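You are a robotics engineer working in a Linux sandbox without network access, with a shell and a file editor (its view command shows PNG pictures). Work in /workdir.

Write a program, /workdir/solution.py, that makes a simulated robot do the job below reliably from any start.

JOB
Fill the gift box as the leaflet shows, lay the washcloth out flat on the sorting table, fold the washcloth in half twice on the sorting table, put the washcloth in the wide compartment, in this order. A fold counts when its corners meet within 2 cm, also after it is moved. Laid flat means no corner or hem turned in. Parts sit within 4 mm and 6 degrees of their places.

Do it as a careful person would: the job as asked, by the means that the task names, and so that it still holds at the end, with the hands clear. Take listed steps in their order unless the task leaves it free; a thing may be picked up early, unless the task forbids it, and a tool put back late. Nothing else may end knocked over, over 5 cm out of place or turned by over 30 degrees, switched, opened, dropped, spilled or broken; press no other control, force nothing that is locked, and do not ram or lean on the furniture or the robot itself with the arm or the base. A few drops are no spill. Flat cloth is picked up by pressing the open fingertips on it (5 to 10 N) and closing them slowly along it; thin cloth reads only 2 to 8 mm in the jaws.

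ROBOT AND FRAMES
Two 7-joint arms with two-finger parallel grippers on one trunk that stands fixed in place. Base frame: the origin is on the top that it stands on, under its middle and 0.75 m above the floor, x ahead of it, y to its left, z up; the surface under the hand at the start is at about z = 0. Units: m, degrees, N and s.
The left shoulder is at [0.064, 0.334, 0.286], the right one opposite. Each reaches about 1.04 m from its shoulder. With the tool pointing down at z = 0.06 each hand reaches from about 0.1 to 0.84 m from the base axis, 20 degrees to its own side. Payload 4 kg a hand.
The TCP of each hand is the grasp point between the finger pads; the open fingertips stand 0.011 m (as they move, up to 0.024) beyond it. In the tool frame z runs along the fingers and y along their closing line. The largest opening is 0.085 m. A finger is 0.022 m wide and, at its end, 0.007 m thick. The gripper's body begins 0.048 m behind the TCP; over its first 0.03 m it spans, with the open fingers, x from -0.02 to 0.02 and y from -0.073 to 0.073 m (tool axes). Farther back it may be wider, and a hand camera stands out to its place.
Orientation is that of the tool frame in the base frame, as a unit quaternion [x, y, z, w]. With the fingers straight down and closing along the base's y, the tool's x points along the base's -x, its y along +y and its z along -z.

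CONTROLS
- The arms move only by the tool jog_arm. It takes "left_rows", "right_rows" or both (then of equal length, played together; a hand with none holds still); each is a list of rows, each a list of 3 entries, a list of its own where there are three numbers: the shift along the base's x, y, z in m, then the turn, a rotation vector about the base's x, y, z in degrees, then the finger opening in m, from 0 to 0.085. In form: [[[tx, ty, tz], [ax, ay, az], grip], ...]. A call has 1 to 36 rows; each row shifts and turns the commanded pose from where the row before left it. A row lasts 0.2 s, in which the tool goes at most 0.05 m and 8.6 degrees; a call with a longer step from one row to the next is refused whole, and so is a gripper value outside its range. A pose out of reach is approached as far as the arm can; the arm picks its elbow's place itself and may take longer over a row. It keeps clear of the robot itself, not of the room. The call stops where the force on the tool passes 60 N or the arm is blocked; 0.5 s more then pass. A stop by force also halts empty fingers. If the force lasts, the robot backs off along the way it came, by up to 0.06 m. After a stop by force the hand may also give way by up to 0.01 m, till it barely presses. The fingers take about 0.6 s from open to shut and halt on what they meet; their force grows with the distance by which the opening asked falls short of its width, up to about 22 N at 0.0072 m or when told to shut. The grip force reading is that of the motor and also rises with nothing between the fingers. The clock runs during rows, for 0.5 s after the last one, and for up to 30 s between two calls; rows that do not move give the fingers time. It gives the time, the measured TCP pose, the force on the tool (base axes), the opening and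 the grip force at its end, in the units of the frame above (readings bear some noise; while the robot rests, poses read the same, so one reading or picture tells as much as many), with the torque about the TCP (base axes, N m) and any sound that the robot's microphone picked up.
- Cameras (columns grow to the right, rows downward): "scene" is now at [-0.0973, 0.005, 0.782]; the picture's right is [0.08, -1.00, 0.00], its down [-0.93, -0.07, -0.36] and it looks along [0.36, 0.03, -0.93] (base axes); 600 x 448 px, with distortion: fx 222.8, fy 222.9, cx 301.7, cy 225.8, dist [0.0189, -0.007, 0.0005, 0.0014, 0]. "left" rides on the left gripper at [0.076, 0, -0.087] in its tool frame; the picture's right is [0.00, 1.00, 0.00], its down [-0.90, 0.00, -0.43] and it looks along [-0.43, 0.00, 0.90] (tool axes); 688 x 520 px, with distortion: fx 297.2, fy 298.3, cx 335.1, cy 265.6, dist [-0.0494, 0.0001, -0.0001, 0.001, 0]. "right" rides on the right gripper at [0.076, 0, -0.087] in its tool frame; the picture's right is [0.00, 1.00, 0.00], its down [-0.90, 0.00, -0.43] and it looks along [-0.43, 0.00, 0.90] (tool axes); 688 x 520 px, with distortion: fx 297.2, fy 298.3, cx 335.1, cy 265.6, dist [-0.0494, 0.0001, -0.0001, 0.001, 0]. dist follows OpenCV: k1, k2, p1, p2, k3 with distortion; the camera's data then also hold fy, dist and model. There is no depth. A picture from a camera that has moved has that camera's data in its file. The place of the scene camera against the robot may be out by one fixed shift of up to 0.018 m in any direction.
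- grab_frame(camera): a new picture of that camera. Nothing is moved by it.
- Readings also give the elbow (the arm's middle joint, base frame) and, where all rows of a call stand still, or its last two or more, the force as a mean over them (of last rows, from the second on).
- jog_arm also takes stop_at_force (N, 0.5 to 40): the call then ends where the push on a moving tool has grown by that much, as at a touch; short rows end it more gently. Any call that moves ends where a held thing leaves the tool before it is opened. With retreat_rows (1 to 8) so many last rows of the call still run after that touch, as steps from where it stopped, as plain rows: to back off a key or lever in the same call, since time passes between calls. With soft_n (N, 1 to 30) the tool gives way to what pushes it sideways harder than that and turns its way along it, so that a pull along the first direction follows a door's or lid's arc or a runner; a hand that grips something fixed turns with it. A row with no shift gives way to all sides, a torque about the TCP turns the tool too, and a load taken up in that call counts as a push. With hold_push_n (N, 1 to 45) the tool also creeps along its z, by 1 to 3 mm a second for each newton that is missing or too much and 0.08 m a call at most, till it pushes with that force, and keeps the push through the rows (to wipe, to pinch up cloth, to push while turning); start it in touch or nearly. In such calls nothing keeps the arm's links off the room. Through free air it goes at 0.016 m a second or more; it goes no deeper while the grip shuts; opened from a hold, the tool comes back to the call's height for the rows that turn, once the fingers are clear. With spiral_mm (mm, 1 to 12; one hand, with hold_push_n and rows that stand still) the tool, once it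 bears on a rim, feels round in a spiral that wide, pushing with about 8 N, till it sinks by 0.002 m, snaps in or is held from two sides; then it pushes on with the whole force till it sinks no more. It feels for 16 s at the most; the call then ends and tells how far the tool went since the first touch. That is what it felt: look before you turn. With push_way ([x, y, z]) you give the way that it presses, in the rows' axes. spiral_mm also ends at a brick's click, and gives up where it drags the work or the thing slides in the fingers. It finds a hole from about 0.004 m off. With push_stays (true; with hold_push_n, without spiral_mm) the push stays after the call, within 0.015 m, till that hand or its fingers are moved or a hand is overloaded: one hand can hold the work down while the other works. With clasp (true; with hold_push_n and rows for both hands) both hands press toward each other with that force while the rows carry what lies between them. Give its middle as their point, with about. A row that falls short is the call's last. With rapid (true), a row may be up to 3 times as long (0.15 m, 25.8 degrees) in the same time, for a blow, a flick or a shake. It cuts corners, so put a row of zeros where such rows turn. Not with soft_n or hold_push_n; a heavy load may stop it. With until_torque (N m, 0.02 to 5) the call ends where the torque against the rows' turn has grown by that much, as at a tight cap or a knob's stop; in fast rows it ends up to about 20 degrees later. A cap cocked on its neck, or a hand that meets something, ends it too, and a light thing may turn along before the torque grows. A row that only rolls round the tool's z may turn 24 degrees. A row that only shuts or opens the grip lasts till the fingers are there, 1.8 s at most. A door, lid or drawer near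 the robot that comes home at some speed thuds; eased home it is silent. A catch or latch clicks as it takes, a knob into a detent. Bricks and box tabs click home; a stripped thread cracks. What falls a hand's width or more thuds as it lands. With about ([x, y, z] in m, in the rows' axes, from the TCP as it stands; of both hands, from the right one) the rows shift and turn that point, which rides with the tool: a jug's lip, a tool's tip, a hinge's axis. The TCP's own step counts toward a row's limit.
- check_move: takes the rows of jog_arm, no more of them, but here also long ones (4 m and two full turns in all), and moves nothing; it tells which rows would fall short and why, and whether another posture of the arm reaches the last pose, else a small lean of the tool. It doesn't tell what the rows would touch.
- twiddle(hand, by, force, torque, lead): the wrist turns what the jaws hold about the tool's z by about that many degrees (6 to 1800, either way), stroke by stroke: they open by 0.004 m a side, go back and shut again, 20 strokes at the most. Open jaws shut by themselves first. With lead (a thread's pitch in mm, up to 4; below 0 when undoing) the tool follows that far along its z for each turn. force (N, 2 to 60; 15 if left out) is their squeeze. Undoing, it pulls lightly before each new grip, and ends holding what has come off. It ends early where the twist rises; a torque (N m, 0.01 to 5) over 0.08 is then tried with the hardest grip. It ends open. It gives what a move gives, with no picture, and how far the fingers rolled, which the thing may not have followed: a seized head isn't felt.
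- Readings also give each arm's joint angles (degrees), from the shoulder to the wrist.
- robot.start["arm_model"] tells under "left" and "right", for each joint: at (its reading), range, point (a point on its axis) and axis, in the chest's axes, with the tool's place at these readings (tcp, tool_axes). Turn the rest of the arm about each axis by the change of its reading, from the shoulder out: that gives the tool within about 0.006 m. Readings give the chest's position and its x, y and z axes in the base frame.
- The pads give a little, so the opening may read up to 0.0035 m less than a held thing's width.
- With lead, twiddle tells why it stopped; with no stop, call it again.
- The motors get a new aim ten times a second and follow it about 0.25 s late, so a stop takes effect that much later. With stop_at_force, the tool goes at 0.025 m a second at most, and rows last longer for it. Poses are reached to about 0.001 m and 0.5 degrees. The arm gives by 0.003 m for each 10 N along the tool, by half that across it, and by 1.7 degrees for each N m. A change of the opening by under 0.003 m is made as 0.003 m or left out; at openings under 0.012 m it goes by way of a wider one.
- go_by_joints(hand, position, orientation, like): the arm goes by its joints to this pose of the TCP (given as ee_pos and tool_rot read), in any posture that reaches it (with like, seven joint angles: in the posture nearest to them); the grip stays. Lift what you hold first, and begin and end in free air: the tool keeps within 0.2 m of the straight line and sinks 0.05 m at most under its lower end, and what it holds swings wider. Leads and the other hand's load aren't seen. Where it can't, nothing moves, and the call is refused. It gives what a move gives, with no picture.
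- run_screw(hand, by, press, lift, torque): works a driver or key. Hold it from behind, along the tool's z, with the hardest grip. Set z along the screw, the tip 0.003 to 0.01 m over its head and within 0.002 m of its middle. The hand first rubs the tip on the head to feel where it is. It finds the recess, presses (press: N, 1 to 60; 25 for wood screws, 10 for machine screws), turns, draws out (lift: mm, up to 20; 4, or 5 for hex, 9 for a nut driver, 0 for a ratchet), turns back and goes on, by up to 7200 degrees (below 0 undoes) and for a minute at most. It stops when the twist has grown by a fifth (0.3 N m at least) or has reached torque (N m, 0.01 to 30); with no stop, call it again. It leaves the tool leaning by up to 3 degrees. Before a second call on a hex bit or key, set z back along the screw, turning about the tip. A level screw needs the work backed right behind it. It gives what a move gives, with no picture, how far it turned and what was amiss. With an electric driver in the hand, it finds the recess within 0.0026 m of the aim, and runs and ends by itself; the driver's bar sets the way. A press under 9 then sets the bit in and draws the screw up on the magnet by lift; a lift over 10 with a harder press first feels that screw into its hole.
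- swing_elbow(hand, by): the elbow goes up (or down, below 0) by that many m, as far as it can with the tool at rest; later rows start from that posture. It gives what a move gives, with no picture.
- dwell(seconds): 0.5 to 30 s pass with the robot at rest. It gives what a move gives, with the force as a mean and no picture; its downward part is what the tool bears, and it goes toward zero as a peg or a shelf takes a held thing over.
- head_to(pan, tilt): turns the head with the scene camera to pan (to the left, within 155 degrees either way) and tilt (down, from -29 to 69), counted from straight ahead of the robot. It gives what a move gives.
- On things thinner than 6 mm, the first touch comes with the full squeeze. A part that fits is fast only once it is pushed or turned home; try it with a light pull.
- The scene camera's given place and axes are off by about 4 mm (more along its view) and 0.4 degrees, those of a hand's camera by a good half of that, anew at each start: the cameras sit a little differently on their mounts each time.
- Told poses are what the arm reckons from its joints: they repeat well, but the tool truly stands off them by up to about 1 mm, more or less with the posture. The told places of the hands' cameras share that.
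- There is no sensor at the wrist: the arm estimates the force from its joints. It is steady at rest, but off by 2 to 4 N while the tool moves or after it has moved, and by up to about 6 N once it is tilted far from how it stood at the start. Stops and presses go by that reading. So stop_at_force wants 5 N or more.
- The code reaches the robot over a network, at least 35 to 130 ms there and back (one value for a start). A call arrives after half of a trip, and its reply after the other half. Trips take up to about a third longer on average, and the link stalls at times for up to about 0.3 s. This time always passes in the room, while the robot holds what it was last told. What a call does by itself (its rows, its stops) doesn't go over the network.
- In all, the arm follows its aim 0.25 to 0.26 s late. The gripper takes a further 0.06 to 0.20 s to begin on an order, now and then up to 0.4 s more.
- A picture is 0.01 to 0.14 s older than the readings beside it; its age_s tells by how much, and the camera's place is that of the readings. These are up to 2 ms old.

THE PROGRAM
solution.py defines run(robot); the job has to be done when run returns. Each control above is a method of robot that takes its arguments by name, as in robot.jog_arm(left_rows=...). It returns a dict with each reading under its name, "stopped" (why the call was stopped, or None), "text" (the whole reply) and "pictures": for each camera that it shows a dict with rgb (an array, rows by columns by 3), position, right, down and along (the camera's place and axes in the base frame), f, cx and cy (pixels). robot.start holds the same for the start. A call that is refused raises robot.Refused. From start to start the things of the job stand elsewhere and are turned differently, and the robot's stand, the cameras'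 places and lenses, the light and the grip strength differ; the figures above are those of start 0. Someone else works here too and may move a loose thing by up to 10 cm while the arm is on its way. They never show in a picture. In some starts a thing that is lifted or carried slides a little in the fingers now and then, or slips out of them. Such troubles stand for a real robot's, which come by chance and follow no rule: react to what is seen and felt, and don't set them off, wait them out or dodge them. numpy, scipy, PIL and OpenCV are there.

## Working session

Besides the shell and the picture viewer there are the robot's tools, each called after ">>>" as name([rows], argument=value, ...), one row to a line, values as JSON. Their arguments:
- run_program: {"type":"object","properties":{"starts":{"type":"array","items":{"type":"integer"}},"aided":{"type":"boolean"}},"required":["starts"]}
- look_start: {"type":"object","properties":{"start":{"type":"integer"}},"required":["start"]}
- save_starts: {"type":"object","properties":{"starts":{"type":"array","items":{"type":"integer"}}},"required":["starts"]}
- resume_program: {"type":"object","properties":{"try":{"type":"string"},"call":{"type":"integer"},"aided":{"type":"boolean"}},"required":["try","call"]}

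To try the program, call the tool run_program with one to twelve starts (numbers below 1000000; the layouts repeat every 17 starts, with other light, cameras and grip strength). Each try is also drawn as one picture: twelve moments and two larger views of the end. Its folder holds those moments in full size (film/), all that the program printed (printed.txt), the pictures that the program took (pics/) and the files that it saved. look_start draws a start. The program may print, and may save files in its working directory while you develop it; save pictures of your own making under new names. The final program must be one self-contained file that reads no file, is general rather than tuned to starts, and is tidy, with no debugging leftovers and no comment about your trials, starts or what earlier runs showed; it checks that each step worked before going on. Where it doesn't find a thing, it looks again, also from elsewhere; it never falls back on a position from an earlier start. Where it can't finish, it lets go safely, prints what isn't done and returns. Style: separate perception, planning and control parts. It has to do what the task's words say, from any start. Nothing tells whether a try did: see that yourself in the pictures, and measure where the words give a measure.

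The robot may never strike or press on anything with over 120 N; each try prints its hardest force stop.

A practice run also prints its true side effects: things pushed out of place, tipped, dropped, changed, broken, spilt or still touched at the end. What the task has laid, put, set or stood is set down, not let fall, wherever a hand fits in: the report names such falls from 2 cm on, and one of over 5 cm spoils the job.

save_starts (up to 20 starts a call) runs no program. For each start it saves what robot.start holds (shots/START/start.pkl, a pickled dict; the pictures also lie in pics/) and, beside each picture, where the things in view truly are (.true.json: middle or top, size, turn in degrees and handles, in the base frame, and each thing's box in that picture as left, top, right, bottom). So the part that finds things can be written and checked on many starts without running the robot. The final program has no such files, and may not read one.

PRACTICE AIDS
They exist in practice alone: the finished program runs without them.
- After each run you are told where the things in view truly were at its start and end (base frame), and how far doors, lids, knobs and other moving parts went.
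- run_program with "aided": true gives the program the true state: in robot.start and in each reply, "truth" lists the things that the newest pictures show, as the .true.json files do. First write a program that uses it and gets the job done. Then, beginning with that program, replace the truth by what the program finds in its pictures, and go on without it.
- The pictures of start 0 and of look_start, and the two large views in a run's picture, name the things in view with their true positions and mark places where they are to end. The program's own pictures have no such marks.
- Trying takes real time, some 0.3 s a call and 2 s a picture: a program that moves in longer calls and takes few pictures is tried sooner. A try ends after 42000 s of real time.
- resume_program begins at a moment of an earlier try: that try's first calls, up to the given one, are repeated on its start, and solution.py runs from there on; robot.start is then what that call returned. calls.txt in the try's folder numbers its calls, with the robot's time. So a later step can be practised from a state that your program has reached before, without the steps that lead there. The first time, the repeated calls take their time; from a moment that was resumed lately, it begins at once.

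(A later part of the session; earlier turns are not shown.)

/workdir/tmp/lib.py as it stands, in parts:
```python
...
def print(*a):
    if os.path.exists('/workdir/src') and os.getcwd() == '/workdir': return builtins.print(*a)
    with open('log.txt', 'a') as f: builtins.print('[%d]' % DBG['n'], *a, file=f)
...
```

>>> run_program(starts=[1020,1021,1022,1023,1024,1025,1026,1027,1028,1029,1030,1031], aided=true)

```text
start 1020: the program ran to its end; ended at 124 s after 74 calls; force stops 0; side effects: none; picture: runs/171_start1020/film.png
truly, at the start (base frame, m): long strip middle [0.566, -0.481, 0.028], turned -45.0 degrees; short strip middle [0.495, -0.551, 0.028], turned -45.0 degrees; short strip middle [0.531, -0.516, 0.028], turned -45.0 degrees; pink jar middle [0.453, -0.597, 0.04], turned -7.0 degrees; yellow jar middle [0.417, -0.743, 0.037], turned 25.0 degrees; green jar middle [0.4, -0.544, 0.04], turned -32.0 degrees; purple jar middle [0.347, -0.598, 0.04], turned -107.0 degrees; orange jar middle [0.54, -0.68, 0.037], turned 95.0 degrees; blue jar middle [0.4, -0.651, 0.04], turned -82.0 degrees; washcloth middle [0.089, -0.157, 0.021], its own corners [[0.121, -0.195, 0.003], [0.082, -0.085, 0.005], [0.023, -0.172, 0.03], [0.092, -0.267, 0.003]], 28% lying open; sorting table top [0.362, -0.189, 0.0], turned -45.0 degrees; wide compartment top [0.365, -0.381, 0.01], turned -45.0 degrees; gift leaflet middle [0.389, -0.051, 0.133], turned -35.0 degrees; gift box middle [0.328, -0.419, 0.031], turned -45.0 degrees; gift board middle [0.407, -0.498, 0.01], turned -45.0 degrees
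truly, at the end (base frame, m): long strip middle [0.265, -0.483, 0.03], turned -45.0 degrees; short strip middle [0.459, -0.545, 0.016], turned -45.0 degrees; short strip middle [0.53, -0.517, 0.028], turned -45.0 degrees; pink jar middle [0.453, -0.598, 0.04], turned -8.0 degrees; yellow jar middle [0.416, -0.744, 0.037], turned 25.0 degrees; green jar middle [0.4, -0.545, 0.04], turned -33.0 degrees; purple jar middle [0.346, -0.598, 0.04], turned -108.0 degrees; orange jar middle [0.539, -0.681, 0.037], turned 96.0 degrees; blue jar middle [0.399, -0.651, 0.04], turned -83.0 degrees; washcloth middle [0.089, -0.157, 0.021], its own corners [[0.121, -0.195, 0.003], [0.082, -0.085, 0.005], [0.023, -0.172, 0.03], [0.092, -0.267, 0.003]], 28% lying open; sorting table top [0.362, -0.189, 0.0], turned -45.0 degrees; wide compartment top [0.364, -0.383, 0.01], turned -45.0 degrees; gift board middle [0.406, -0.499, 0.01], turned -45.0 degrees; gift box middle [0.326, -0.421, 0.031], turned -45.0 degrees; teal t-shirt middle [0.607, -0.788, 0.037], its own corners (two of the hem, then the upper outer ends) [[0.662, -0.845, 0.002], [0.603, -0.801, 0.001], [0.638, -0.688, 0.001], [0.586, -0.885, 0.001]], the middle of its top edge [0.557, -0.72, 0.005], 19% lying open; gift leaflet middle [0.389, -0.051, 0.133], turned -35.0 degrees
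packed long strip t 61.9 [([0.0, -0.086, 0.03], 0.0, 0)]
let go at 1.58
  failed short strip t 80.1 [([0.182, 0.007, 0.016], 0.0, 117), ([0.211, 0.078, 0.028], 0.0, 0)]
it has fallen over where the hand does not get at it
  failed short strip t 94.7 [([0.182, 0.007, 0.016], 0.0, 117), ([0.211, 0.078, 0.028], 0.0, 0)]
it has fallen over where the hand does not get at it
  failed short strip t 109.2 [([0.182, 0.007, 0.016], 0.0, 117), ([0.211, 0.078, 0.028], 0.0, 0)]
it has fallen over where the hand does not get at it
  failed short strip t 124.3 [([0.182, 0.007, 0.016], 0.0, 117), ([0.211, 0.078, 0.028], 0.0, 0)]

start 1021: the program ran to its end; ended at 311 s after 159 calls; force stops 0; side effects: none; picture: runs/171_start1021/film.png
truly, at the start (base frame, m): long strip middle [0.566, -0.481, 0.028], turned -45.0 degrees; short strip middle [0.495, -0.551, 0.028], turned -45.0 degrees; short strip middle [0.531, -0.516, 0.028], turned -45.0 degrees; pink jar middle [0.453, -0.597, 0.04], turned -7.0 degrees; yellow jar middle [0.435, -0.718, 0.04], turned 44.0 degrees; green jar middle [0.4, -0.544, 0.04], turned -32.0 degrees; purple jar middle [0.347, -0.598, 0.04], turned -107.0 degrees; orange jar middle [0.539, -0.65, 0.04], turned -29.0 degrees; blue jar middle [0.4, -0.651, 0.04], turned -82.0 degrees; washcloth middle [0.146, -0.147, 0.02], its own corners [[0.178, -0.186, 0.003], [0.157, -0.073, 0.005], [0.041, -0.063, 0.007], [0.15, -0.263, 0.003]], 34% lying open; sorting table top [0.362, -0.189, 0.0], turned -45.0 degrees; wide compartment top [0.365, -0.381, 0.01], turned -45.0 degrees; gift board middle [0.407, -0.498, 0.01], turned -45.0 degrees; gift leaflet middle [0.466, -0.08, 0.133], turned -48.0 degrees; gift box middle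 [0.328, -0.419, 0.031], turned -45.0 degrees; teal t-shirt middle [0.607, -0.788, 0.037], its own corners (two of the hem, then the upper outer ends) [[0.662, -0.845, 0.002], [0.603, -0.801, 0.001], [0.638, -0.688, 0.001], [0.586, -0.885, 0.001]], the middle of its top edge [0.557, -0.72, 0.005], 19% lying open
truly, at the end (base frame, m): long strip middle [0.264, -0.483, 0.03], turned -45.0 degrees; short strip middle [0.244, -0.462, 0.03], turned -135.0 degrees; short strip middle [0.396, -0.514, 0.026], turned -135.0 degrees; pink jar middle [0.453, -0.598, 0.04], turned -8.0 degrees; yellow jar middle [0.435, -0.718, 0.04], turned 44.0 degrees; green jar middle [0.4, -0.545, 0.04], turned -33.0 degrees; purple jar middle [0.346, -0.598, 0.04], turned -108.0 degrees; orange jar middle [0.539, -0.651, 0.04], turned -29.0 degrees; blue jar middle [0.399, -0.651, 0.04], turned -83.0 degrees; washcloth middle [0.146, -0.147, 0.02], its own corners [[0.178, -0.186, 0.003], [0.157, -0.073, 0.005], [0.041, -0.063, 0.007], [0.15, -0.263, 0.003]], 34% lying open; sorting table top [0.362, -0.189, 0.0], turned -45.0 degrees; wide compartment top [0.364, -0.383, 0.01], turned -45.0 degrees; gift board middle [0.406, -0.499, 0.01], turned -45.0 degrees; gift box middle [0.326, -0.42, 0.031], turned -45.0 degrees; gift leaflet middle [0.466, -0.08, 0.133], turned -48.0 degrees; teal t-shirt middle [0.607, -0.788, 0.037], its own corners (two of the hem, then the upper outer ends) [[0.662, -0.845, 0.002], [0.603, -0.801, 0.001], [0.638, -0.688, 0.001], [0.586, -0.885, 0.001]], the middle of its top edge [0.557, -0.72, 0.005], 19% lying open
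packed long strip t 61.6 [([0.0, -0.088, 0.03], -1.0, 0)]
packed short strip t 95.1 [([-0.029, -0.087, 0.03], -90.0, 0), ([0.212, 0.078, 0.028], 0.0, 0)]
let go at 3.11
  failed short strip t 117.6 [([-0.029, -0.087, 0.03], -90.0, 0), ([0.109, -0.016, 0.026], -90.0, 0)]
something is in the fingers' way
  failed short strip t 147.5 [([-0.029, -0.087, 0.03], -90.0, 0), ([0.112, -0.015, 0.026], -90.0, 10)]
no room to take the short strip
  failed short strip t 219.7 [([-0.029, -0.087, 0.03], -90.0, 0), ([0.112, -0.015, 0.026], -90.0, 10)]
it catches on the rim
  failed short strip t 310.6 [([-0.028, -0.087, 0.03], -90.0, 0), ([0.116, -0.015, 0.026], -90.0, 0)]

start 1022: the program ran to its end; ended at 231 s after 130 calls; force stops 0; side effects: none; picture: runs/171_start1022/film.png
truly, at the start (base frame, m): long strip middle [0.53, -0.516, 0.028], turned -45.0 degrees; short strip middle [0.46, -0.587, 0.028], turned -45.0 degrees; short strip middle [0.495, -0.552, 0.028], turned -45.0 degrees; pink jar middle [0.418, -0.633, 0.04], turned -7.0 degrees; yellow jar middle [0.42, -0.769, 0.04], turned -88.0 degrees; green jar middle [0.365, -0.58, 0.04], turned -32.0 degrees; purple jar middle [0.311, -0.634, 0.04], turned -107.0 degrees; orange jar middle [0.475, -0.717, 0.04], turned 19.0 degrees; blue jar middle [0.364, -0.687, 0.04], turned -82.0 degrees; washcloth middle [0.06, -0.143, 0.022], its own corners [[0.095, -0.177, 0.003], [0.057, -0.065, 0.007], [0.008, -0.168, 0.035], [0.061, -0.25, 0.003]], 28% lying open; sorting table top [0.327, -0.225, 0.0], turned -45.0 degrees; wide compartment top [0.33, -0.417, 0.01], turned -45.0 degrees; gift leaflet middle [0.392, -0.066, 0.133], turned -60.0 degrees; gift board middle [0.371, -0.534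, 0.01], turned -45.0 degrees; gift box middle [0.292, -0.455, 0.031], turned -45.0 degrees
truly, at the end (base frame, m): long strip middle [0.233, -0.517, 0.03], turned -45.0 degrees; short strip middle [0.212, -0.497, 0.03], turned -135.0 degrees; short strip middle [0.495, -0.551, 0.028], turned -45.0 degrees; pink jar middle [0.418, -0.632, 0.04], turned -7.0 degrees; yellow jar middle [0.421, -0.769, 0.04], turned -88.0 degrees; green jar middle [0.363, -0.609, 0.04], turned -32.0 degrees; purple jar middle [0.312, -0.633, 0.04], turned -107.0 degrees; orange jar middle [0.476, -0.717, 0.04], turned 19.0 degrees; blue jar middle [0.365, -0.686, 0.04], turned -82.0 degrees; washcloth middle [0.06, -0.143, 0.022], its own corners [[0.095, -0.177, 0.003], [0.057, -0.065, 0.007], [0.008, -0.168, 0.035], [0.061, -0.25, 0.003]], 28% lying open; sorting table top [0.327, -0.225, 0.0], turned -45.0 degrees; wide compartment top [0.332, -0.417, 0.01], turned -45.0 degrees; gift box middle [0.294, -0.455, 0.031], turned -45.0 degrees; gift board middle [0.372, -0.533, 0.01], turned -45.0 degrees; gift leaflet middle [0.392, -0.066, 0.133], turned -60.0 degrees
packed long strip t 69.0 [([-0.001, -0.088, 0.03], 0.0, 0)]
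let go at 2.25
  failed short strip t 88.8 [([0.112, 0.01, 0.04], 37.0, 72), ([0.209, 0.076, 0.028], 0.0, 0)]
stopped in row 7 (right hand): the held thing left the tool; the commanded pose is now the measured one
  failed short strip t 111.2 [([0.116, 0.013, 0.039], 17.0, 82), ([0.209, 0.076, 0.028], 0.0, 0)]
packed short strip t 230.7 [([-0.028, -0.089, 0.03], -90.0, 0), ([0.21, 0.074, 0.028], 0.0, 0)]

start 1023: the program ran to its end; ended at 273 s after 149 calls; force stops 0; side effects: none; picture: runs/171_start1023/film.png
truly, at the start (base frame, m): long strip middle [0.495, -0.481, 0.028], turned -45.0 degrees; short strip middle [0.424, -0.551, 0.028], turned -45.0 degrees; short strip middle [0.46, -0.516, 0.028], turned -45.0 degrees; pink jar middle [0.383, -0.597, 0.04], turned -7.0 degrees; yellow jar middle [0.367, -0.757, 0.038], turned -60.0 degrees; green jar middle [0.33, -0.544, 0.04], turned -32.0 degrees; purple jar middle [0.276, -0.598, 0.04], turned -107.0 degrees; orange jar middle [0.436, -0.65, 0.04], turned 18.0 degrees; blue jar middle [0.329, -0.651, 0.04], turned -82.0 degrees; washcloth middle [-0.035, -0.178, 0.021], its own corners [[0.001, -0.212, 0.003], [-0.044, -0.108, 0.005], [-0.097, -0.195, 0.03], [-0.029, -0.287, 0.003]], 28% lying open; sorting table top [0.292, -0.189, 0.0], turned -45.0 degrees; wide compartment top [0.295, -0.381, 0.01], turned -45.0 degrees; gift leaflet middle [0.433, -0.083, 0.133], turned -54.0 degrees; teal t-shirt middle [0.536, -0.788, 0.037], its own corners (two of the hem, then the upper outer ends) [[0.592, -0.845, 0.002], [0.532, -0.801, 0.001], [0.567, -0.688, 0.001], [0.515, -0.885, 0.001]], the middle of its top edge [0.486, -0.72, 0.005], 19% lying open; gift board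 middle [0.336, -0.498, 0.01], turned -45.0 degrees; gift box middle [0.257, -0.419, 0.031], turned -45.0 degrees
truly, at the end (base frame, m): long strip middle [0.195, -0.48, 0.03], turned -45.0 degrees; short strip middle [0.175, -0.459, 0.03], turned 45.0 degrees; short strip middle [0.215, -0.501, 0.03], turned 45.0 degrees; pink jar middle [0.383, -0.598, 0.04], turned -8.0 degrees; yellow jar middle [0.367, -0.757, 0.038], turned -60.0 degrees; green jar middle [0.33, -0.545, 0.04], turned -33.0 degrees; purple jar middle [0.276, -0.599, 0.04], turned -108.0 degrees; orange jar middle [0.436, -0.652, 0.04], turned 17.0 degrees; blue jar middle [0.329, -0.652, 0.04], turned -83.0 degrees; washcloth middle [-0.035, -0.178, 0.021], its own corners [[0.001, -0.212, 0.003], [-0.044, -0.108, 0.005], [-0.097, -0.195, 0.03], [-0.029, -0.287, 0.003]], 28% lying open; sorting table top [0.292, -0.189, 0.0], turned -45.0 degrees; wide compartment top [0.296, -0.381, 0.01], turned -45.0 degrees; gift box middle [0.258, -0.419, 0.031], turned -45.0 degrees; gift board middle [0.337, -0.499, 0.01], turned -45.0 degrees; gift leaflet middle [0.433, -0.083, 0.133], turned -54.0 degrees
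packed long strip t 63.5 [([0.001, -0.088, 0.03], 0.0, 0)]
packed short strip t 98.7 [([-0.028, -0.088, 0.03], 90.0, 0), ([0.213, 0.073, 0.028], 0.0, 0)]
let go at 2.29
  failed short strip t 117.9 [([-0.028, -0.088, 0.03], 90.0, 0), ([0.154, 0.022, 0.033], 52.0, 16)]
it catches on the rim
  failed short strip t 233.5 [([-0.029, -0.088, 0.03], 90.0, 0), ([0.157, 0.021, 0.026], 48.0, 0)]
packed short strip t 272.3 [([-0.029, -0.088, 0.03], 90.0, 0), ([0.029, -0.089, 0.03], 90.0, 0)]

start 1024: the program ran to its end; ended at 229 s after 134 calls; force stops 1, the hardest at 67 N; side effects: none; picture: runs/171_start1024/film.png
truly, at the start (base frame, m): long strip middle [0.495, -0.481, 0.028], turned -45.0 degrees; short strip middle [0.424, -0.551, 0.028], turned -45.0 degrees; short strip middle [0.46, -0.516, 0.028], turned -45.0 degrees; pink jar middle [0.383, -0.597, 0.04], turned -7.0 degrees; yellow jar middle [0.382, -0.704, 0.04], turned -57.0 degrees; green jar middle [0.33, -0.544, 0.04], turned -32.0 degrees; purple jar middle [0.255, -0.609, 0.04], turned -39.0 degrees; orange jar middle [0.436, -0.65, 0.04], turned 18.0 degrees; blue jar middle [0.329, -0.651, 0.04], turned -82.0 degrees; washcloth middle [0.009, -0.158, 0.021], its own corners [[0.045, -0.189, 0.003], [-0.006, -0.085, 0.007], [-0.056, -0.184, 0.033], [0.035, -0.26, 0.003]], 28% lying open; sorting table top [0.292, -0.189, 0.0], turned -45.0 degrees; wide compartment top [0.295, -0.381, 0.01], turned -45.0 degrees; gift leaflet middle [0.394, -0.052, 0.133], turned -59.0 degrees; teal t-shirt middle [0.536, -0.788, 0.037], its own corners (two of the hem, then the upper outer ends) [[0.592, -0.845, 0.002], [0.532, -0.801, 0.001], [0.567, -0.688, 0.001], [0.515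, -0.885, 0.001]], the middle of its top edge [0.486, -0.72, 0.005], 19% lying open; gift board middle [0.336, -0.498, 0.01], turned -45.0 degrees
truly, at the end (base frame, m): long strip middle [0.245, -0.253, 0.038], turned -131.0 degrees; short strip middle [0.264, -0.231, 0.038], turned -43.0 degrees; short strip middle [0.234, -0.378, 0.008], turned -66.0 degrees; pink jar middle [0.385, -0.6, 0.04], turned -8.0 degrees; yellow jar middle [0.383, -0.706, 0.04], turned -58.0 degrees; green jar middle [0.332, -0.546, 0.04], turned -33.0 degrees; purple jar middle [0.257, -0.611, 0.04], turned -40.0 degrees; blue jar middle [0.331, -0.653, 0.04], turned -83.0 degrees; washcloth middle [0.009, -0.158, 0.021], its own corners [[0.045, -0.189, 0.003], [-0.006, -0.085, 0.007], [-0.056, -0.184, 0.033], [0.035, -0.26, 0.003]], 28% lying open; sorting table top [0.292, -0.189, 0.0], turned -45.0 degrees; wide compartment top [0.352, -0.345, 0.018], turned -131.0 degrees; gift box middle [0.312, -0.31, 0.039], turned -131.0 degrees; gift board middle [0.339, -0.5, 0.01], turned -45.0 degrees; gift leaflet middle [0.395, -0.05, 0.133], turned -59.0 degrees
packed long strip t 59.2 [([0.002, -0.088, 0.03], 0.0, 0)]
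packed short strip t 93.7 [([-0.028, -0.088, 0.03], 90.0, 0), ([0.214, 0.074, 0.028], 0.0, 0)]
let go at 3.16
  failed short strip t 115.0 [([-0.028, -0.088, 0.03], 90.0, 0), ([0.105, -0.019, 0.026], 90.0, 0)]
stopped in row 5 (left hand): the force on the tool passed its limit at 67 N (the readings are from after the stop); the commanded pose is now the measured one
  failed short strip t 173.1 [([-0.086, 0.175, 0.038], -17.0, 1), ([-0.035, 0.03, 0.008], -21.0, 90)]
the right arm fell short
  failed short strip t 205.7 [([-0.127, 0.135, 0.038], 2.0, 0), ([-0.043, 0.01, 0.008], -21.0, 90)]
it has fallen over where the hand does not get at it
  failed short strip t 229.2 [([-0.127, 0.135, 0.038], 2.0, 0), ([-0.043, 0.01, 0.008], -21.0, 90)]

start 1025: the program ran to its end; ended at 240 s after 131 calls; force stops 0; side effects: none; picture: runs/171_start1025/film.png
truly, at the start (base frame, m): long strip middle [0.566, -0.481, 0.028], turned -45.0 degrees; short strip middle [0.495, -0.551, 0.028], turned -45.0 degrees; short strip middle [0.531, -0.516, 0.028], turned -45.0 degrees; pink jar middle [0.453, -0.597, 0.04], turned -7.0 degrees; yellow jar middle [0.438, -0.725, 0.04], turned 116.0 degrees; green jar middle [0.4, -0.544, 0.04], turned -32.0 degrees; purple jar middle [0.347, -0.598, 0.04], turned -107.0 degrees; orange jar middle [0.507, -0.65, 0.04], turned 18.0 degrees; blue jar middle [0.4, -0.651, 0.04], turned -82.0 degrees; washcloth middle [0.15, -0.116, 0.02], its own corners [[0.182, -0.159, 0.003], [0.171, -0.043, 0.003], [0.082, -0.111, 0.027], [0.125, -0.224, 0.003]], 32% lying open; sorting table top [0.362, -0.189, 0.0], turned -45.0 degrees; wide compartment top [0.365, -0.381, 0.01], turned -45.0 degrees; gift leaflet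 middle [0.398, -0.02, 0.133], turned -28.0 degrees
truly, at the end (base frame, m): long strip middle [0.266, -0.482, 0.03], turned -45.0 degrees; short strip middle [0.246, -0.461, 0.03], turned -135.0 degrees; short strip middle [0.287, -0.503, 0.03], turned 45.0 degrees; pink jar middle [0.453, -0.597, 0.04], turned -7.0 degrees; yellow jar middle [0.438, -0.725, 0.04], turned 116.0 degrees; green jar middle [0.4, -0.544, 0.04], turned -32.0 degrees; purple jar middle [0.347, -0.598, 0.04], turned -107.0 degrees; orange jar middle [0.506, -0.65, 0.04], turned 18.0 degrees; blue jar middle [0.4, -0.651, 0.04], turned -82.0 degrees; washcloth middle [0.15, -0.116, 0.02], its own corners [[0.182, -0.159, 0.003], [0.171, -0.043, 0.003], [0.082, -0.111, 0.027], [0.125, -0.224, 0.003]], 32% lying open; sorting table top [0.362, -0.189, 0.0], turned -45.0 degrees; wide compartment top [0.366, -0.382, 0.01], turned -45.0 degrees; gift box middle [0.328, -0.42, 0.031], turned -45.0 degrees; gift board middle [0.407, -0.498, 0.01], turned -45.0 degrees; gift leaflet middle [0.398, -0.02, 0.133], turned -28.0 degrees
packed long strip t 60.4 [([0.0, -0.088, 0.03], 0.0, 0)]
packed short strip t 93.4 [([-0.029, -0.087, 0.03], -90.0, 0), ([0.211, 0.077, 0.028], 0.0, 0)]
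let go at 1.15
  failed short strip t 114.4 [([-0.029, -0.087, 0.03], -90.0, 0), ([0.207, 0.093, 0.022], -6.0, 90)]
something is in the fingers' way
  failed short strip t 139.2 [([-0.029, -0.087, 0.03], -90.0, 0), ([0.207, 0.093, 0.022], -6.0, 90)]
packed short strip t 239.3 [([-0.029, -0.086, 0.03], -90.0, 0), ([0.03, -0.087, 0.03], 90.0, 0)]

start 1026: the program ran to its end; ended at 189 s after 103 calls; force stops 0; side effects: none; picture: runs/171_start1026/film.png
truly, at the start (base frame, m): long strip middle [0.566, -0.481, 0.028], turned -45.0 degrees; short strip middle [0.495, -0.551, 0.028], turned -45.0 degrees; short strip middle [0.531, -0.516, 0.028], turned -45.0 degrees; pink jar middle [0.453, -0.597, 0.04], turned -7.0 degrees; yellow jar middle [0.468, -0.716, 0.04], turned 130.0 degrees; green jar middle [0.4, -0.544, 0.04], turned -32.0 degrees; purple jar middle [0.347, -0.598, 0.04], turned -107.0 degrees; orange jar middle [0.507, -0.65, 0.04], turned 18.0 degrees; blue jar middle [0.4, -0.651, 0.04], turned -82.0 degrees; washcloth middle [0.132, -0.18, 0.022], its own corners [[0.159, -0.218, 0.003], [0.134, -0.101, 0.007], [0.063, -0.196, 0.032], [0.135, -0.285, 0.003]], 27% lying open; sorting table top [0.362, -0.189, 0.0], turned -45.0 degrees; wide compartment top [0.365, -0.381, 0.01], turned -45.0 degrees; gift leaflet middle [0.423, -0.079, 0.133], turned -38.0 degrees; gift box middle [0.328, -0.419, 0.031], turned -45.0 degrees; gift board middle [0.407, -0.498, 0.01], turned -45.0 degrees
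truly, at the end (base frame, m): long strip middle [0.266, -0.482, 0.03], turned -45.0 degrees; short strip middle [0.245, -0.461, 0.03], turned -135.0 degrees; short strip middle [0.491, -0.504, 0.018], turned -64.0 degrees; pink jar middle [0.454, -0.597, 0.04], turned -7.0 degrees; yellow jar middle [0.468, -0.716, 0.04], turned 130.0 degrees; green jar middle [0.401, -0.544, 0.04], turned -32.0 degrees; purple jar middle [0.347, -0.598, 0.04], turned -107.0 degrees; orange jar middle [0.507, -0.65, 0.04], turned 18.0 degrees; blue jar middle [0.4, -0.651, 0.04], turned -82.0 degrees; washcloth middle [0.132, -0.18, 0.022], its own corners [[0.159, -0.218, 0.003], [0.134, -0.101, 0.007], [0.063, -0.196, 0.032], [0.135, -0.285, 0.003]], 27% lying open; sorting table top [0.362, -0.189, 0.0], turned -45.0 degrees; wide compartment top [0.365, -0.382, 0.01], turned -45.0 degrees; gift board middle [0.407, -0.498, 0.01], turned -45.0 degrees; gift box middle [0.327, -0.42, 0.031], turned -45.0 degrees; teal t-shirt middle [0.607, -0.788, 0.037], its own corners (two of the hem, then the upper outer ends) [[0.662, -0.845, 0.002], [0.603, -0.801, 0.001], [0.638, -0.688, 0.001], [0.586, -0.885, 0.001]], the middle of its top edge [0.557, -0.72, 0.005], 19% lying open; gift leaflet middle [0.423, -0.079, 0.133], turned -38.0 degrees
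packed long strip t 61.3 [([-0.001, -0.089, 0.03], 0.0, 0)]
packed short strip t 95.6 [([-0.03, -0.087, 0.03], -90.0, 0), ([0.211, 0.077, 0.028], 0.0, 0)]
let go at 1.84
  failed short strip t 117.9 [([-0.03, -0.087, 0.03], -90.0, 0), ([0.176, 0.057, 0.018], -26.0, 56)]
something is in the fingers' way
  failed short strip t 142.5 [([-0.03, -0.087, 0.03], -90.0, 0), ([0.175, 0.057, 0.018], -23.0, 58)]
something is in the fingers' way
  failed short strip t 166.0 [([-0.03, -0.087, 0.03], -90.0, 0), ([0.175, 0.057, 0.018], -20.0, 59)]
something is in the fingers' way
  failed short strip t 188.8 [([-0.03, -0.087, 0.03], -90.0, 0), ([0.175, 0.057, 0.018], -19.0, 59)]

start 1027: the program ran to its end; ended at 260 s after 128 calls; force stops 0; side effects: gift jar pink on the floor; gift jar yellow on the floor; gift jar green on the floor; gift jar purple on the floor; gift jar blue on the floor; picture: runs/171_start1027/film.png
truly, at the start (base frame, m): long strip middle [0.566, -0.481, 0.028], turned -45.0 degrees; short strip middle [0.495, -0.551, 0.028], turned -45.0 degrees; short strip middle [0.531, -0.516, 0.028], turned -45.0 degrees; pink jar middle [0.453, -0.597, 0.04], turned -7.0 degrees; yellow jar middle [0.448, -0.744, 0.04], turned 92.0 degrees; green jar middle [0.4, -0.544, 0.04], turned -32.0 degrees; purple jar middle [0.347, -0.598, 0.04], turned -107.0 degrees; orange jar middle [0.52, -0.681, 0.04], turned 13.0 degrees; blue jar middle [0.4, -0.651, 0.04], turned -82.0 degrees; washcloth middle [0.102, -0.163, 0.021], its own corners [[0.138, -0.197, 0.003], [0.088, -0.089, 0.007], [0.032, -0.189, 0.031], [0.129, -0.264, 0.003]], 28% lying open; sorting table top [0.362, -0.189, 0.0], turned -45.0 degrees; wide compartment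 top [0.365, -0.381, 0.01], turned -45.0 degrees; gift leaflet middle [0.497, -0.071, 0.133], turned -33.0 degrees; gift board middle [0.407, -0.498, 0.01], turned -45.0 degrees; gift box middle [0.328, -0.419, 0.031], turned -45.0 degrees; teal t-shirt middle [0.607, -0.788, 0.037], its own corners (two of the hem, then the upper outer ends) [[0.662, -0.845, 0.002], [0.603, -0.801, 0.001], [0.638, -0.688, 0.001], [0.586, -0.885, 0.001]], the middle of its top edge [0.557, -0.72, 0.005], 19% lying open
truly, at the end (base frame, m): long strip middle [0.553, -0.487, 0.016], turned 131.0 degrees; short strip middle [0.509, -0.546, 0.034], turned -49.0 degrees; short strip middle [0.546, -0.514, 0.028], turned -50.0 degrees; yellow jar middle [0.235, -1.245, -0.727], turned -39.0 degrees; orange jar middle [0.462, -0.792, 0.023], turned -12.0 degrees; blue jar middle [0.01, -1.009, -0.727], turned -41.0 degrees; washcloth middle [0.102, -0.163, 0.021], its own corners [[0.138, -0.197, 0.003], [0.088, -0.089, 0.007], [0.032, -0.189, 0.031], [0.129, -0.264, 0.003]], 28% lying open; sorting table top [0.362, -0.189, 0.0], turned -45.0 degrees; wide compartment top [0.398, -0.373, 0.01], turned -50.0 degrees; gift board middle [0.432, -0.493, 0.01], turned -50.0 degrees; gift box middle [0.357, -0.407, 0.031], turned -50.0 degrees; teal t-shirt middle [0.607, -0.788, 0.037], its own corners (two of the hem, then the upper outer ends) [[0.662, -0.845, 0.002], [0.603, -0.801, 0.001], [0.638, -0.688, 0.001], [0.587, -0.886, 0.001]], the middle of its top edge [0.557, -0.719, 0.005], 19% lying open; gift leaflet middle [0.497, -0.071, 0.133], turned -33.0 degrees
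let go at 1.60
  failed long strip t 42.8 [([0.18, 0.094, 0.03], 0.0, 3)]
stopped in row 7 (right hand): the held thing left the tool; the commanded pose is now the measured one
  failed long strip t 94.2 [([0.207, 0.117, 0.017], -6.0, 63)]
the long strip is not in sight
  failed long strip t 203.0 [([0.207, 0.113, 0.016], 176.0, 64)]
the long strip is not in sight
  failed long strip t 259.7 [([0.207, 0.113, 0.016], 176.0, 64)]

start 1028: the program ran to its end; ended at 182 s after 95 calls; force stops 0; side effects: none; picture: runs/171_start1028/film.png
truly, at the start (base frame, m): long strip middle [0.566, -0.481, 0.028], turned -45.0 degrees; short strip middle [0.495, -0.551, 0.028], turned -45.0 degrees; short strip middle [0.531, -0.516, 0.028], turned -45.0 degrees; pink jar middle [0.453, -0.597, 0.04], turned -7.0 degrees; yellow jar middle [0.453, -0.704, 0.04], turned -57.0 degrees; green jar middle [0.4, -0.544, 0.04], turned -32.0 degrees; purple jar middle [0.347, -0.598, 0.04], turned -107.0 degrees; orange jar middle [0.507, -0.65, 0.04], turned 18.0 degrees; blue jar middle [0.4, -0.651, 0.04], turned -82.0 degrees; washcloth middle [0.035, -0.143, 0.021], its own corners [[0.072, -0.173, 0.003], [0.021, -0.069, 0.006], [-0.032, -0.168, 0.031], [0.06, -0.244, 0.003]], 29% lying open; sorting table top [0.362, -0.189, 0.0], turned -45.0 degrees; wide compartment top [0.365, -0.381, 0.01], turned -45.0 degrees; gift leaflet middle [0.406, -0.056, 0.133], turned -34.0 degrees; gift board middle [0.407, -0.498, 0.01], turned -45.0 degrees; gift box middle [0.328, -0.419, 0.031], turned -45.0 degrees
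truly, at the end (base frame, m): long strip middle [0.452, -0.487, 0.043], turned -43.0 degrees; short strip middle [0.492, -0.557, 0.028], turned -46.0 degrees; short strip middle [0.529, -0.521, 0.028], turned -46.0 degrees; pink jar middle [0.451, -0.601, 0.04], turned -8.0 degrees; yellow jar middle [0.45, -0.707, 0.04], turned -58.0 degrees; green jar middle [0.399, -0.547, 0.04], turned -33.0 degrees; purple jar middle [0.344, -0.601, 0.04], turned -108.0 degrees; orange jar middle [0.504, -0.654, 0.04], turned 17.0 degrees; blue jar middle [0.397, -0.654, 0.04], turned -83.0 degrees; washcloth middle [0.035, -0.143, 0.021], its own corners [[0.072, -0.173, 0.003], [0.021, -0.069, 0.006], [-0.032, -0.168, 0.031], [0.06, -0.244, 0.003]], 29% lying open; sorting table top [0.362, -0.189, 0.0], turned -45.0 degrees; wide compartment top [0.366, -0.384, 0.01], turned -46.0 degrees; gift board middle [0.406, -0.502, 0.01], turned -46.0 degrees; gift box middle [0.327, -0.422, 0.031], turned -46.0 degrees; teal t-shirt middle [0.607, -0.788, 0.037], its own corners (two of the hem, then the upper outer ends) [[0.662, -0.845, 0.002], [0.603, -0.801, 0.001], [0.638, -0.688, 0.001], [0.586, -0.885, 0.001]], the middle of its top edge [0.557, -0.72, 0.005], 19% lying open; gift leaflet middle [0.406, -0.056, 0.133], turned -34.0 degrees
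stopped in row 8 (right hand): the held thing left the tool; the commanded pose is now the measured one
  failed long strip t 51.1 [([0.134, 0.034, 0.05], 15.0, 63)]
the long strip is not in sight
  failed long strip t 140.1 [([0.134, 0.034, 0.05], 15.0, 63)]
something is in the fingers' way
  failed long strip t 164.8 [([0.135, 0.04, 0.043], 2.0, 82)]
something is in the fingers' way
  failed long strip t 181.9 [([0.136, 0.041, 0.043], 2.0, 82)]

start 1029: the program ran to its end; ended at 146 s after 83 calls; force stops 0; side effects: none; picture: runs/171_start1029/film.png
truly, at the start (base frame, m): long strip middle [0.566, -0.481, 0.028], turned -45.0 degrees; short strip middle [0.495, -0.551, 0.028], turned -45.0 degrees; short strip middle [0.531, -0.516, 0.028], turned -45.0 degrees; pink jar middle [0.453, -0.597, 0.04], turned -7.0 degrees; yellow jar middle [0.484, -0.734, 0.038], turned 150.0 degrees; green jar middle [0.4, -0.544, 0.04], turned -32.0 degrees; purple jar middle [0.347, -0.598, 0.04], turned -107.0 degrees; orange jar middle [0.507, -0.65, 0.04], turned 18.0 degrees; blue jar middle [0.4, -0.651, 0.04], turned -82.0 degrees; washcloth middle [0.15, -0.12, 0.019], its own corners [[0.178, -0.162, 0.003], [0.169, -0.047, 0.003], [0.058, -0.013, 0.023], [0.115, -0.224, 0.003]], 36% lying open; sorting table top [0.362, -0.189, 0.0], turned -45.0 degrees; wide compartment top [0.365, -0.381, 0.01], turned -45.0 degrees; gift leaflet middle [0.383, -0.046, 0.133], turned -49.0 degrees; gift board middle [0.407, -0.498, 0.01], turned -45.0 degrees
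truly, at the end (base frame, m): long strip middle [0.266, -0.481, 0.03], turned -45.0 degrees; short strip middle [0.503, -0.534, 0.022], turned -50.0 degrees; short strip middle [0.532, -0.515, 0.028], turned -45.0 degrees; pink jar middle [0.454, -0.597, 0.04], turned -7.0 degrees; yellow jar middle [0.484, -0.734, 0.038], turned 149.0 degrees; green jar middle [0.401, -0.544, 0.04], turned -32.0 degrees; purple jar middle [0.347, -0.598, 0.04], turned -107.0 degrees; orange jar middle [0.507, -0.65, 0.04], turned 18.0 degrees; blue jar middle [0.4, -0.651, 0.04], turned -82.0 degrees; washcloth middle [0.15, -0.12, 0.019], its own corners [[0.178, -0.162, 0.003], [0.169, -0.047, 0.003], [0.058, -0.013, 0.023], [0.115, -0.224, 0.003]], 36% lying open; sorting table top [0.362, -0.189, 0.0], turned -45.0 degrees; wide compartment top [0.366, -0.381, 0.01], turned -45.0 degrees; gift board middle [0.407, -0.498, 0.01], turned -45.0 degrees; gift box middle [0.328, -0.419, 0.031], turned -45.0 degrees; teal t-shirt middle [0.607, -0.788, 0.037], its own corners (two of the hem, then the upper outer ends) [[0.662, -0.845, 0.002], [0.603, -0.801, 0.001], [0.638, -0.688, 0.001], [0.586, -0.885, 0.001]], the middle of its top edge [0.557, -0.72, 0.005], 19% lying open; gift leaflet middle [0.383, -0.046, 0.133], turned -49.0 degrees
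packed long strip t 60.5 [([-0.0, -0.087, 0.03], 0.0, 0)]
let go at 1.15
  failed short strip t 78.2 [([0.205, 0.042, 0.022], -5.0, 90), ([0.212, 0.076, 0.028], 0.0, 0)]
something is in the fingers' way
  failed short strip t 101.4 [([0.205, 0.042, 0.022], -5.0, 90), ([0.212, 0.076, 0.028], 0.0, 1)]
something is in the fingers' way
  failed short strip t 123.3 [([0.205, 0.042, 0.022], -5.0, 90), ([0.212, 0.075, 0.028], 0.0, 1)]
something is in the fingers' way
  failed short strip t 145.5 [([0.205, 0.043, 0.022], -5.0, 90), ([0.212, 0.077, 0.028], 0.0, 5)]

start 1030: the program ran to its end; ended at 260 s after 147 calls; force stops 0; side effects: none; picture: runs/171_start1030/film.png
truly, at the start (base frame, m): long strip middle [0.566, -0.481, 0.028], turned -45.0 degrees; short strip middle [0.495, -0.551, 0.028], turned -45.0 degrees; short strip middle [0.531, -0.516, 0.028], turned -45.0 degrees; pink jar middle [0.453, -0.597, 0.04], turned -7.0 degrees; yellow jar middle [0.43, -0.751, 0.037], turned -131.0 degrees; green jar middle [0.401, -0.532, 0.04], turned 62.0 degrees; purple jar middle [0.347, -0.598, 0.04], turned -107.0 degrees; orange jar middle [0.525, -0.646, 0.04], turned -172.0 degrees; blue jar middle [0.4, -0.651, 0.04], turned -82.0 degrees; washcloth middle [0.131, -0.104, 0.022], its own corners [[0.163, -0.136, 0.003], [0.133, -0.027, 0.007], [0.06, -0.112, 0.032], [0.133, -0.212, 0.003]], 28% lying open; sorting table top [0.362, -0.189, 0.0], turned -45.0 degrees; wide compartment top [0.365, -0.381, 0.01], turned -45.0 degrees; gift leaflet middle [0.436, -0.08, 0.133], turned -58.0 degrees; gift board middle [0.407, -0.498, 0.01], turned -45.0 degrees
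truly, at the end (base frame, m): long strip middle [0.267, -0.48, 0.03], turned -45.0 degrees; short strip middle [0.247, -0.46, 0.03], turned -135.0 degrees; short strip middle [0.328, -0.526, 0.058], turned -130.0 degrees; pink jar middle [0.454, -0.597, 0.04], turned -7.0 degrees; yellow jar middle [0.43, -0.751, 0.037], turned -131.0 degrees; green jar middle [0.401, -0.532, 0.04], turned 62.0 degrees; purple jar middle [0.347, -0.598, 0.04], turned -107.0 degrees; orange jar middle [0.525, -0.646, 0.04], turned -172.0 degrees; blue jar middle [0.4, -0.651, 0.04], turned -82.0 degrees; washcloth middle [0.131, -0.104, 0.022], its own corners [[0.163, -0.136, 0.003], [0.133, -0.027, 0.007], [0.06, -0.112, 0.032], [0.133, -0.212, 0.003]], 28% lying open; sorting table top [0.362, -0.189, 0.0], turned -45.0 degrees; wide compartment top [0.366, -0.38, 0.01], turned -45.0 degrees; gift box middle [0.328, -0.418, 0.031], turned -45.0 degrees; gift board middle [0.407, -0.498, 0.01], turned -45.0 degrees; gift leaflet middle [0.436, -0.08, 0.133], turned -58.0 degrees; teal t-shirt middle [0.607, -0.788, 0.037], its own corners (two of the hem, then the upper outer ends) [[0.662, -0.845, 0.002], [0.603, -0.801, 0.001], [0.638, -0.688, 0.001], [0.586, -0.885, 0.001]], the middle of its top edge [0.557, -0.72, 0.005], 19% lying open
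packed long strip t 60.9 [([0.0, -0.088, 0.03], 0.0, 0)]
packed short strip t 93.5 [([-0.028, -0.087, 0.03], -90.0, 0), ([0.213, 0.073, 0.028], 0.0, 0)]
let go at 3.74
  failed short strip t 129.3 [([-0.028, -0.087, 0.03], -90.0, 0), ([0.076, -0.077, 0.058], -85.0, 90)]
it has fallen over where the hand does not get at it
  failed short strip t 166.3 [([-0.028, -0.087, 0.03], -90.0, 0), ([0.076, -0.077, 0.058], -85.0, 90)]
the short strip is not in sight
  failed short strip t 234.5 [([-0.028, -0.087, 0.03], -90.0, 0), ([0.076, -0.077, 0.058], -85.0, 90)]
it has fallen over where the hand does not get at it
  failed short strip t 260.0 [([-0.028, -0.087, 0.03], -90.0, 0), ([0.076, -0.077, 0.058], -85.0, 90)]

start 1031: the program ran to its end; ended at 218 s after 128 calls; force stops 0; side effects: none; picture: runs/171_start1031/film.png
truly, at the start (base frame, m): long strip middle [0.566, -0.481, 0.028], turned -45.0 degrees; short strip middle [0.495, -0.552, 0.028], turned -45.0 degrees; short strip middle [0.53, -0.516, 0.028], turned -45.0 degrees; pink jar middle [0.453, -0.598, 0.04], turned -7.0 degrees; yellow jar middle [0.453, -0.704, 0.04], turned -57.0 degrees; green jar middle [0.4, -0.544, 0.04], turned -32.0 degrees; purple jar middle [0.346, -0.598, 0.04], turned -107.0 degrees; orange jar middle [0.525, -0.655, 0.04], turned -140.0 degrees; blue jar middle [0.4, -0.651, 0.04], turned -82.0 degrees; washcloth middle [0.112, -0.118, 0.021], its own corners [[0.148, -0.15, 0.003], [0.105, -0.043, 0.007], [0.041, -0.136, 0.032], [0.122, -0.224, 0.003]], 28% lying open; sorting table top [0.362, -0.189, 0.0], turned -45.0 degrees; wide compartment top [0.365, -0.381, 0.01], turned -45.0 degrees; gift leaflet middle [0.394, -0.023, 0.133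], turned -41.0 degrees
truly, at the end (base frame, m): long strip middle [0.263, -0.481, 0.03], turned -45.0 degrees; short strip middle [0.243, -0.46, 0.03], turned -135.0 degrees; short strip middle [0.283, -0.501, 0.03], turned 45.0 degrees; pink jar middle [0.453, -0.597, 0.04], turned -7.0 degrees; yellow jar middle [0.453, -0.704, 0.04], turned -57.0 degrees; green jar middle [0.4, -0.545, 0.04], turned -32.0 degrees; purple jar middle [0.347, -0.598, 0.04], turned -107.0 degrees; orange jar middle [0.525, -0.655, 0.04], turned -140.0 degrees; blue jar middle [0.4, -0.651, 0.04], turned -82.0 degrees; washcloth middle [0.112, -0.118, 0.021], its own corners [[0.148, -0.15, 0.003], [0.105, -0.043, 0.007], [0.041, -0.136, 0.032], [0.122, -0.224, 0.003]], 28% lying open; sorting table top [0.362, -0.189, 0.0], turned -45.0 degrees; wide compartment top [0.363, -0.382, 0.01], turned -45.0 degrees; gift box middle [0.325, -0.419, 0.031], turned -45.0 degrees; gift board middle [0.407, -0.498, 0.01], turned -45.0 degrees; gift leaflet middle [0.394, -0.023, 0.133], turned -41.0 degrees
packed long strip t 58.8 [([0.001, -0.087, 0.03], 0.0, 0)]
packed short strip t 91.0 [([-0.028, -0.088, 0.03], -90.0, 0), ([0.213, 0.075, 0.028], 0.0, 0)]
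let go at 2.89
  failed short strip t 114.3 [([-0.028, -0.088, 0.03], -90.0, 0), ([0.113, 0.014, 0.04], 221.0, 69)]
something is in the fingers' way
  failed short strip t 135.0 [([-0.03, -0.088, 0.03], -90.0, 0), ([0.117, 0.013, 0.038], 222.0, 70)]
packed short strip t 218.0 [([-0.028, -0.087, 0.03], -90.0, 0), ([0.029, -0.088, 0.03], 90.0, 0)]
```

```bash
cd /workdir; for s in 1027 1024; do echo == $s; sed 's/np.float[0-9]*//g; s/array//g' runs/171_start$s/log.txt | python3 -c "
import sys,re
for l in sys.stdin: print(re.sub(r'(\d\.\d{3})\d+',r'\1',l.rstrip())[:330])" | tail -n +2 | (if [ $s = 1024 ]; then tail -32; else head -40; fi); done
```

```text
== 1027
[0]    -> [-62.4, 14.1, 0.8, 80.4, -0.1, 85.6, 18.0]
[4] box [0.528, -0.065, 0.0] -45.145 1.0 [ 3.609e-05 -2.629e-03  4.273e-03 -3.218e-03
  3.692e-04  3.223e-03]
[5]   rough [0.3, 0.0, 0.0] y0.3 t0/0.0@45 28
[6]   fine [0.3, 0.3, 0.0] y0.2 t0/0.0@45 26
[6]   grasp long strip Grasp(along=0.0, depth=0.024, lean=0, width=0.003, wide=0.013) yaws 135 135 room 0.012 0.016
[6]   gripped 0.002 [0.1 1.1 1.3]
[10]   fallen False Frame(origin=([ 0.517, -0.494,  0.015 ]), yaw=(-45.996), lean=([-17.395, -18.929,   0.        ])) 54 ((0.434), (0.989)) [([0.521, -0.481, 0.03], -45.0, 3)]
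[13]   fallen False Frame(origin=([ 0.514, -0.487,  0.020]), yaw=(-44.574), lean=([42.037 , 28.988,  0.        ])) 32 ((0.375), (0.720)) [([0.521, -0.481, 0.03], -45.0, 3)]
[16]   fallen True Frame(origin=([ 0.514, -0.488  ,  0.025]), yaw=(-46.640), lean=([-41.843, -43.203,   0.        ])) 63 ((0.535), (0.916)) [([0.521, -0.481, 0.03], -45.0, 3)]
[16]   edge grasp Grasp(along=-0.068, depth=(0.035), lean=0, width=0.04, wide=(0.031)) [-0.000 -0.000  0.003 ] [ 0.2 -0.2  0.5]
[16]   gripped 0.022 [-3.4 -5.7  1.2] [ 0.557 -0.539  0.007]
[16]    jog right t 92.8 [0.777, 0.018, 0.148] goal [0.777, 0.013, 0.151] yaw 133/134 F [ 1.2  0.  -6.4] op 0.023 stopped in row 7 (right hand): the held thing left the tool; the commanded pose is now the measured one
[20]   fallen True Frame(origin=([ 0.555, -0.483,  0.016]), yaw=(-50.956), lean=([-17.299, -13.865,   0.        ])) 76 ((4.444), (0.472)) [([0.557, -0.484, 0.017], -51.0, 63)]
[20]   edge grasp Grasp(along=-0.068, depth=(0.029), lean=0, width=0.04, wide=(0.049)) [-0.000  0.000  0.000] [ 0.  -0.3  1.1]
[20]   gripped 0.002 [ 0.1 -2.1  7.2] [ 0.512 -0.430  0.006]
[20]   handover Grasp(along=(-0.067), depth=(0.026), lean=-0.232, width=0.04, wide=(0.049)) 5.595 Frame(origin=([ 0.365, -0.382,  0.165     ]), yaw=113.209, lean=([ 17.734, -41.358,  -0.        ])) Pose(p=([ 0.334, -0.309,  0.215]), yaw=107.614, lean=([ 17.734, -41.358,  -0.        ]), grip=0.0)
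[20]   over left 0.004 0.003 [ 2.2 -1.9 -2. ] [ 0.9 -0.2 -3. ] [ 0.000  0.000 -0.000]
[20]   over right 0.002 0.002 [ 1.3  0.4 -1.7] [ 0.8 -1.6 -0.4] [-0.000  0.000 -0.000]
[21]   handed back 0.000 [-4.1, -0.2, 11.3] y0.2 t0/0.4@221 op 0.002
[21]   holder 0.000
[22]   rough [16.1, 17.8, -12.0] y7.4 t64/0.0@45 17
[23]   fine None 7
[24]   fine None 18
[25]   rough [5.2, 12.3, -12.0] y0.6 t64/0.0@45 17
[26]   fine None 16
[27]   fine None 7
[28]   rough [1.7, -9.9, -12.0] y0.7 t64/0.0@45 17
[29]   fine None 15
[30]   fine None 11
[31]   rough [-35.7, 77.1, -12.0] y0.2 t64/0.0@45 16
[32]   fine None 16
[33]   fine None 13
[35]   rough [14.4, 23.9, -12.0] y0.9 t64/0.0@45 16
[36]   fine None 16
[37]   fine None 15
[38]   rough [0.6, 12.7, -12.0] y0.7 t64/0.0@45 18
[39]   fine None 16
[40]   fine None 8
[41]   rough [8.9, -10.4, -12.0] y0.6 t64/0.0@45 14
== 1024
[8]   placed [1.9, -0.4, -0.0] y0.2 t0/0.0@45 True (np.int64(21), (0.099))
[10]   rough [2.2, -0.9, 0.0] y0.2 t0/0.0@45 20
[11]   fine [1.4, -0.2, 0.0] y0.1 t0/0.0@45 20
[11]   grasp short strip Grasp(along=0.02, depth=0.010, lean=-28, width=0.003, wide=0.013) yaws 135 225 room 0.004 0.008
[11]   gripped 0.002 [-1.6 -0.6  1.7]
[12]   box (([-0.2,  0.6,  0. ]), '0.08', 74)
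[12]   above [0.8, 1.1, -0.5] y-0.5 t0/0.3@5 op 0.002
[12]    trim [0.1 0.2 0. ] 0.01 -> [ 0.1  0.2 -0.1] 0.01
[12]   seat 0.017 0 [ 0.4 -0.9  1.1] True
[12]   seat 0.000 0 [-0.9  1.2  3.8] False
[12]    end off [-0.7  0.1  0.4] -0.07
[13]   box (([0.4, 1.2, 0. ]), '-0.21', 77)
[13]   placed [1.1, -0.5, -0.0] y0.3 t0/0.0@45 True (np.int64(17), (0.063))
[15]   rough [2.1, -1.5, 0.0] y0.1 t0/0.0@45 20
[16]   fine [1.5, -1.2, 0.0] y0.0 t0/0.0@45 20
[16]   grasp short strip Grasp(along=0.026, depth=0.014, lean=-8, width=0.003, wide=0.013) yaws 135 225 room 0.012 0.011
[16]   gripped 0.002 [-0.5 -1.5 -1.7]
[20]   fallen False Frame(origin=([ 0.177, -0.467,  0.025]), yaw=(46.956), lean=([ 41.833, -48.153,   0.        ])) 31 ((0.867), (0.996)) [([0.175, -0.458, 0.03], 45.0, 0), ([0.318, -0.504, 0.026], 45.0, 0)]
[23]   fallen False Frame(origin=([ 0.328, -0.495,  0.031]), yaw=(48.987), lean=([-39.147,  42.226,   0.        ])) 38 ((0.201), (0.205)) [([0.175, -0.458, 0.03], 45.0, 0), ([0.318, -0.504, 0.026], 45.0, 0)]
[26]   fallen True Frame(origin=([ 0.320, -0.493,  0.037]), yaw=(43.609), lean=([ 44.860 , -41.517,   0.        ])) 41 ((0.239), (0.131)) [([0.175, -0.458, 0.03], 45.0, 0), ([0.318, -0.504, 0.026], 45.0, 0)]
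[26]   edge grasp Grasp(along=-0.015, depth=(0.049), lean=0, width=0.04, wide=(0.031)) [0.000 0.000 0.006] [-0.9  0.4  2.4]
[26]   gripped 0.006 [-3.8  5.1  3.4] [ 0.325 -0.480  0.010]
[26]   handover Grasp(along=(-0.014), depth=(0.041), lean=0.200, width=0.04, wide=(0.031)) 169.921 Frame(origin=([ 0.295, -0.378,  0.165     ]), yaw=108.371, lean=([ 14.183, -42.706,  -0.        ])) Pose(p=([ 0.278 , -0.326,  0.191]), yaw=-61.549, lean=([ 14.183, -42.706,  -0.        ]), grip=0.0)
[30]   fallen False Frame(origin=([ 0.269, -0.268,  0.005]), yaw=(28.953), lean=([ 20.117, -15.800,   0.        ])) 27 ((0.115), (0.072)) [([0.321, -0.232, 0.038], -62.0, 1), ([0.254, -0.37, 0.008], -66.0, 90)]
[33]   fallen True Frame(origin=([ 0.253, -0.370,  0.013]), yaw=(-67.013), lean=([-2.231, -2.123,  0.        ])) 50 ((0.781), (0.063)) [([0.321, -0.232, 0.038], -62.0, 1), ([0.254, -0.37, 0.008], -66.0, 90)]
[33]   edge grasp Grasp(along=-0.035, depth=(0.020), lean=8, width=0.04, wide=(0.051)) [-4.338e-04  8.546e-05  5.040e-03] [-2.7 -1.7  1.7]
[33]   gripped 0.003 [-0.8  3.5 12.4] [ 0.268 -0.400  0.016]
[33]   handover Grasp(along=(-0.033), depth=(0.011), lean=7.702, width=0.04, wide=(0.051)) 174.548 Frame(origin=([ 0.295, -0.378,  0.165     ]), yaw=128.371, lean=([ 32.279, -40.767,  -0.        ])) Pose(p=([ 0.263, -0.338,  0.197]), yaw=-46.176, lean=([ 23.588, -29.791,  -0.        ]), grip=0.0)
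[33]    jog right t 204.3 [0.5, -0.067, 0.144] goal [0.507, -0.062, 0.142] yaw 126/128 F [ 0.8 -0.9 -3. ] op 0.003 the right arm fell short
[33]      ['right hand out of reach, approached as far as the arm can: row 7 (row 7: joint 1, 6 at its end (1 is at the shoulder); short by 0.007 m and 7.0 degrees)']
[37]   fallen False Frame(origin=([ 0.218, -0.282,  0.036]), yaw=(61.384), lean=([ 38.136, -38.813,   0.        ])) 27 ((0.201), (0.331)) [([0.264, -0.231, 0.038], -43.0, 0), ([0.234, -0.378, 0.008], -66.0, 90)]
[40]   fallen True Frame(origin=([ 0.232, -0.377,  0.011]), yaw=(-66.998), lean=([-3.761 , -2.073,  0.        ])) 45 ((0.817), (0.078)) [([0.264, -0.231, 0.038], -43.0, 0), ([0.234, -0.378, 0.008], -66.0, 90)]
```

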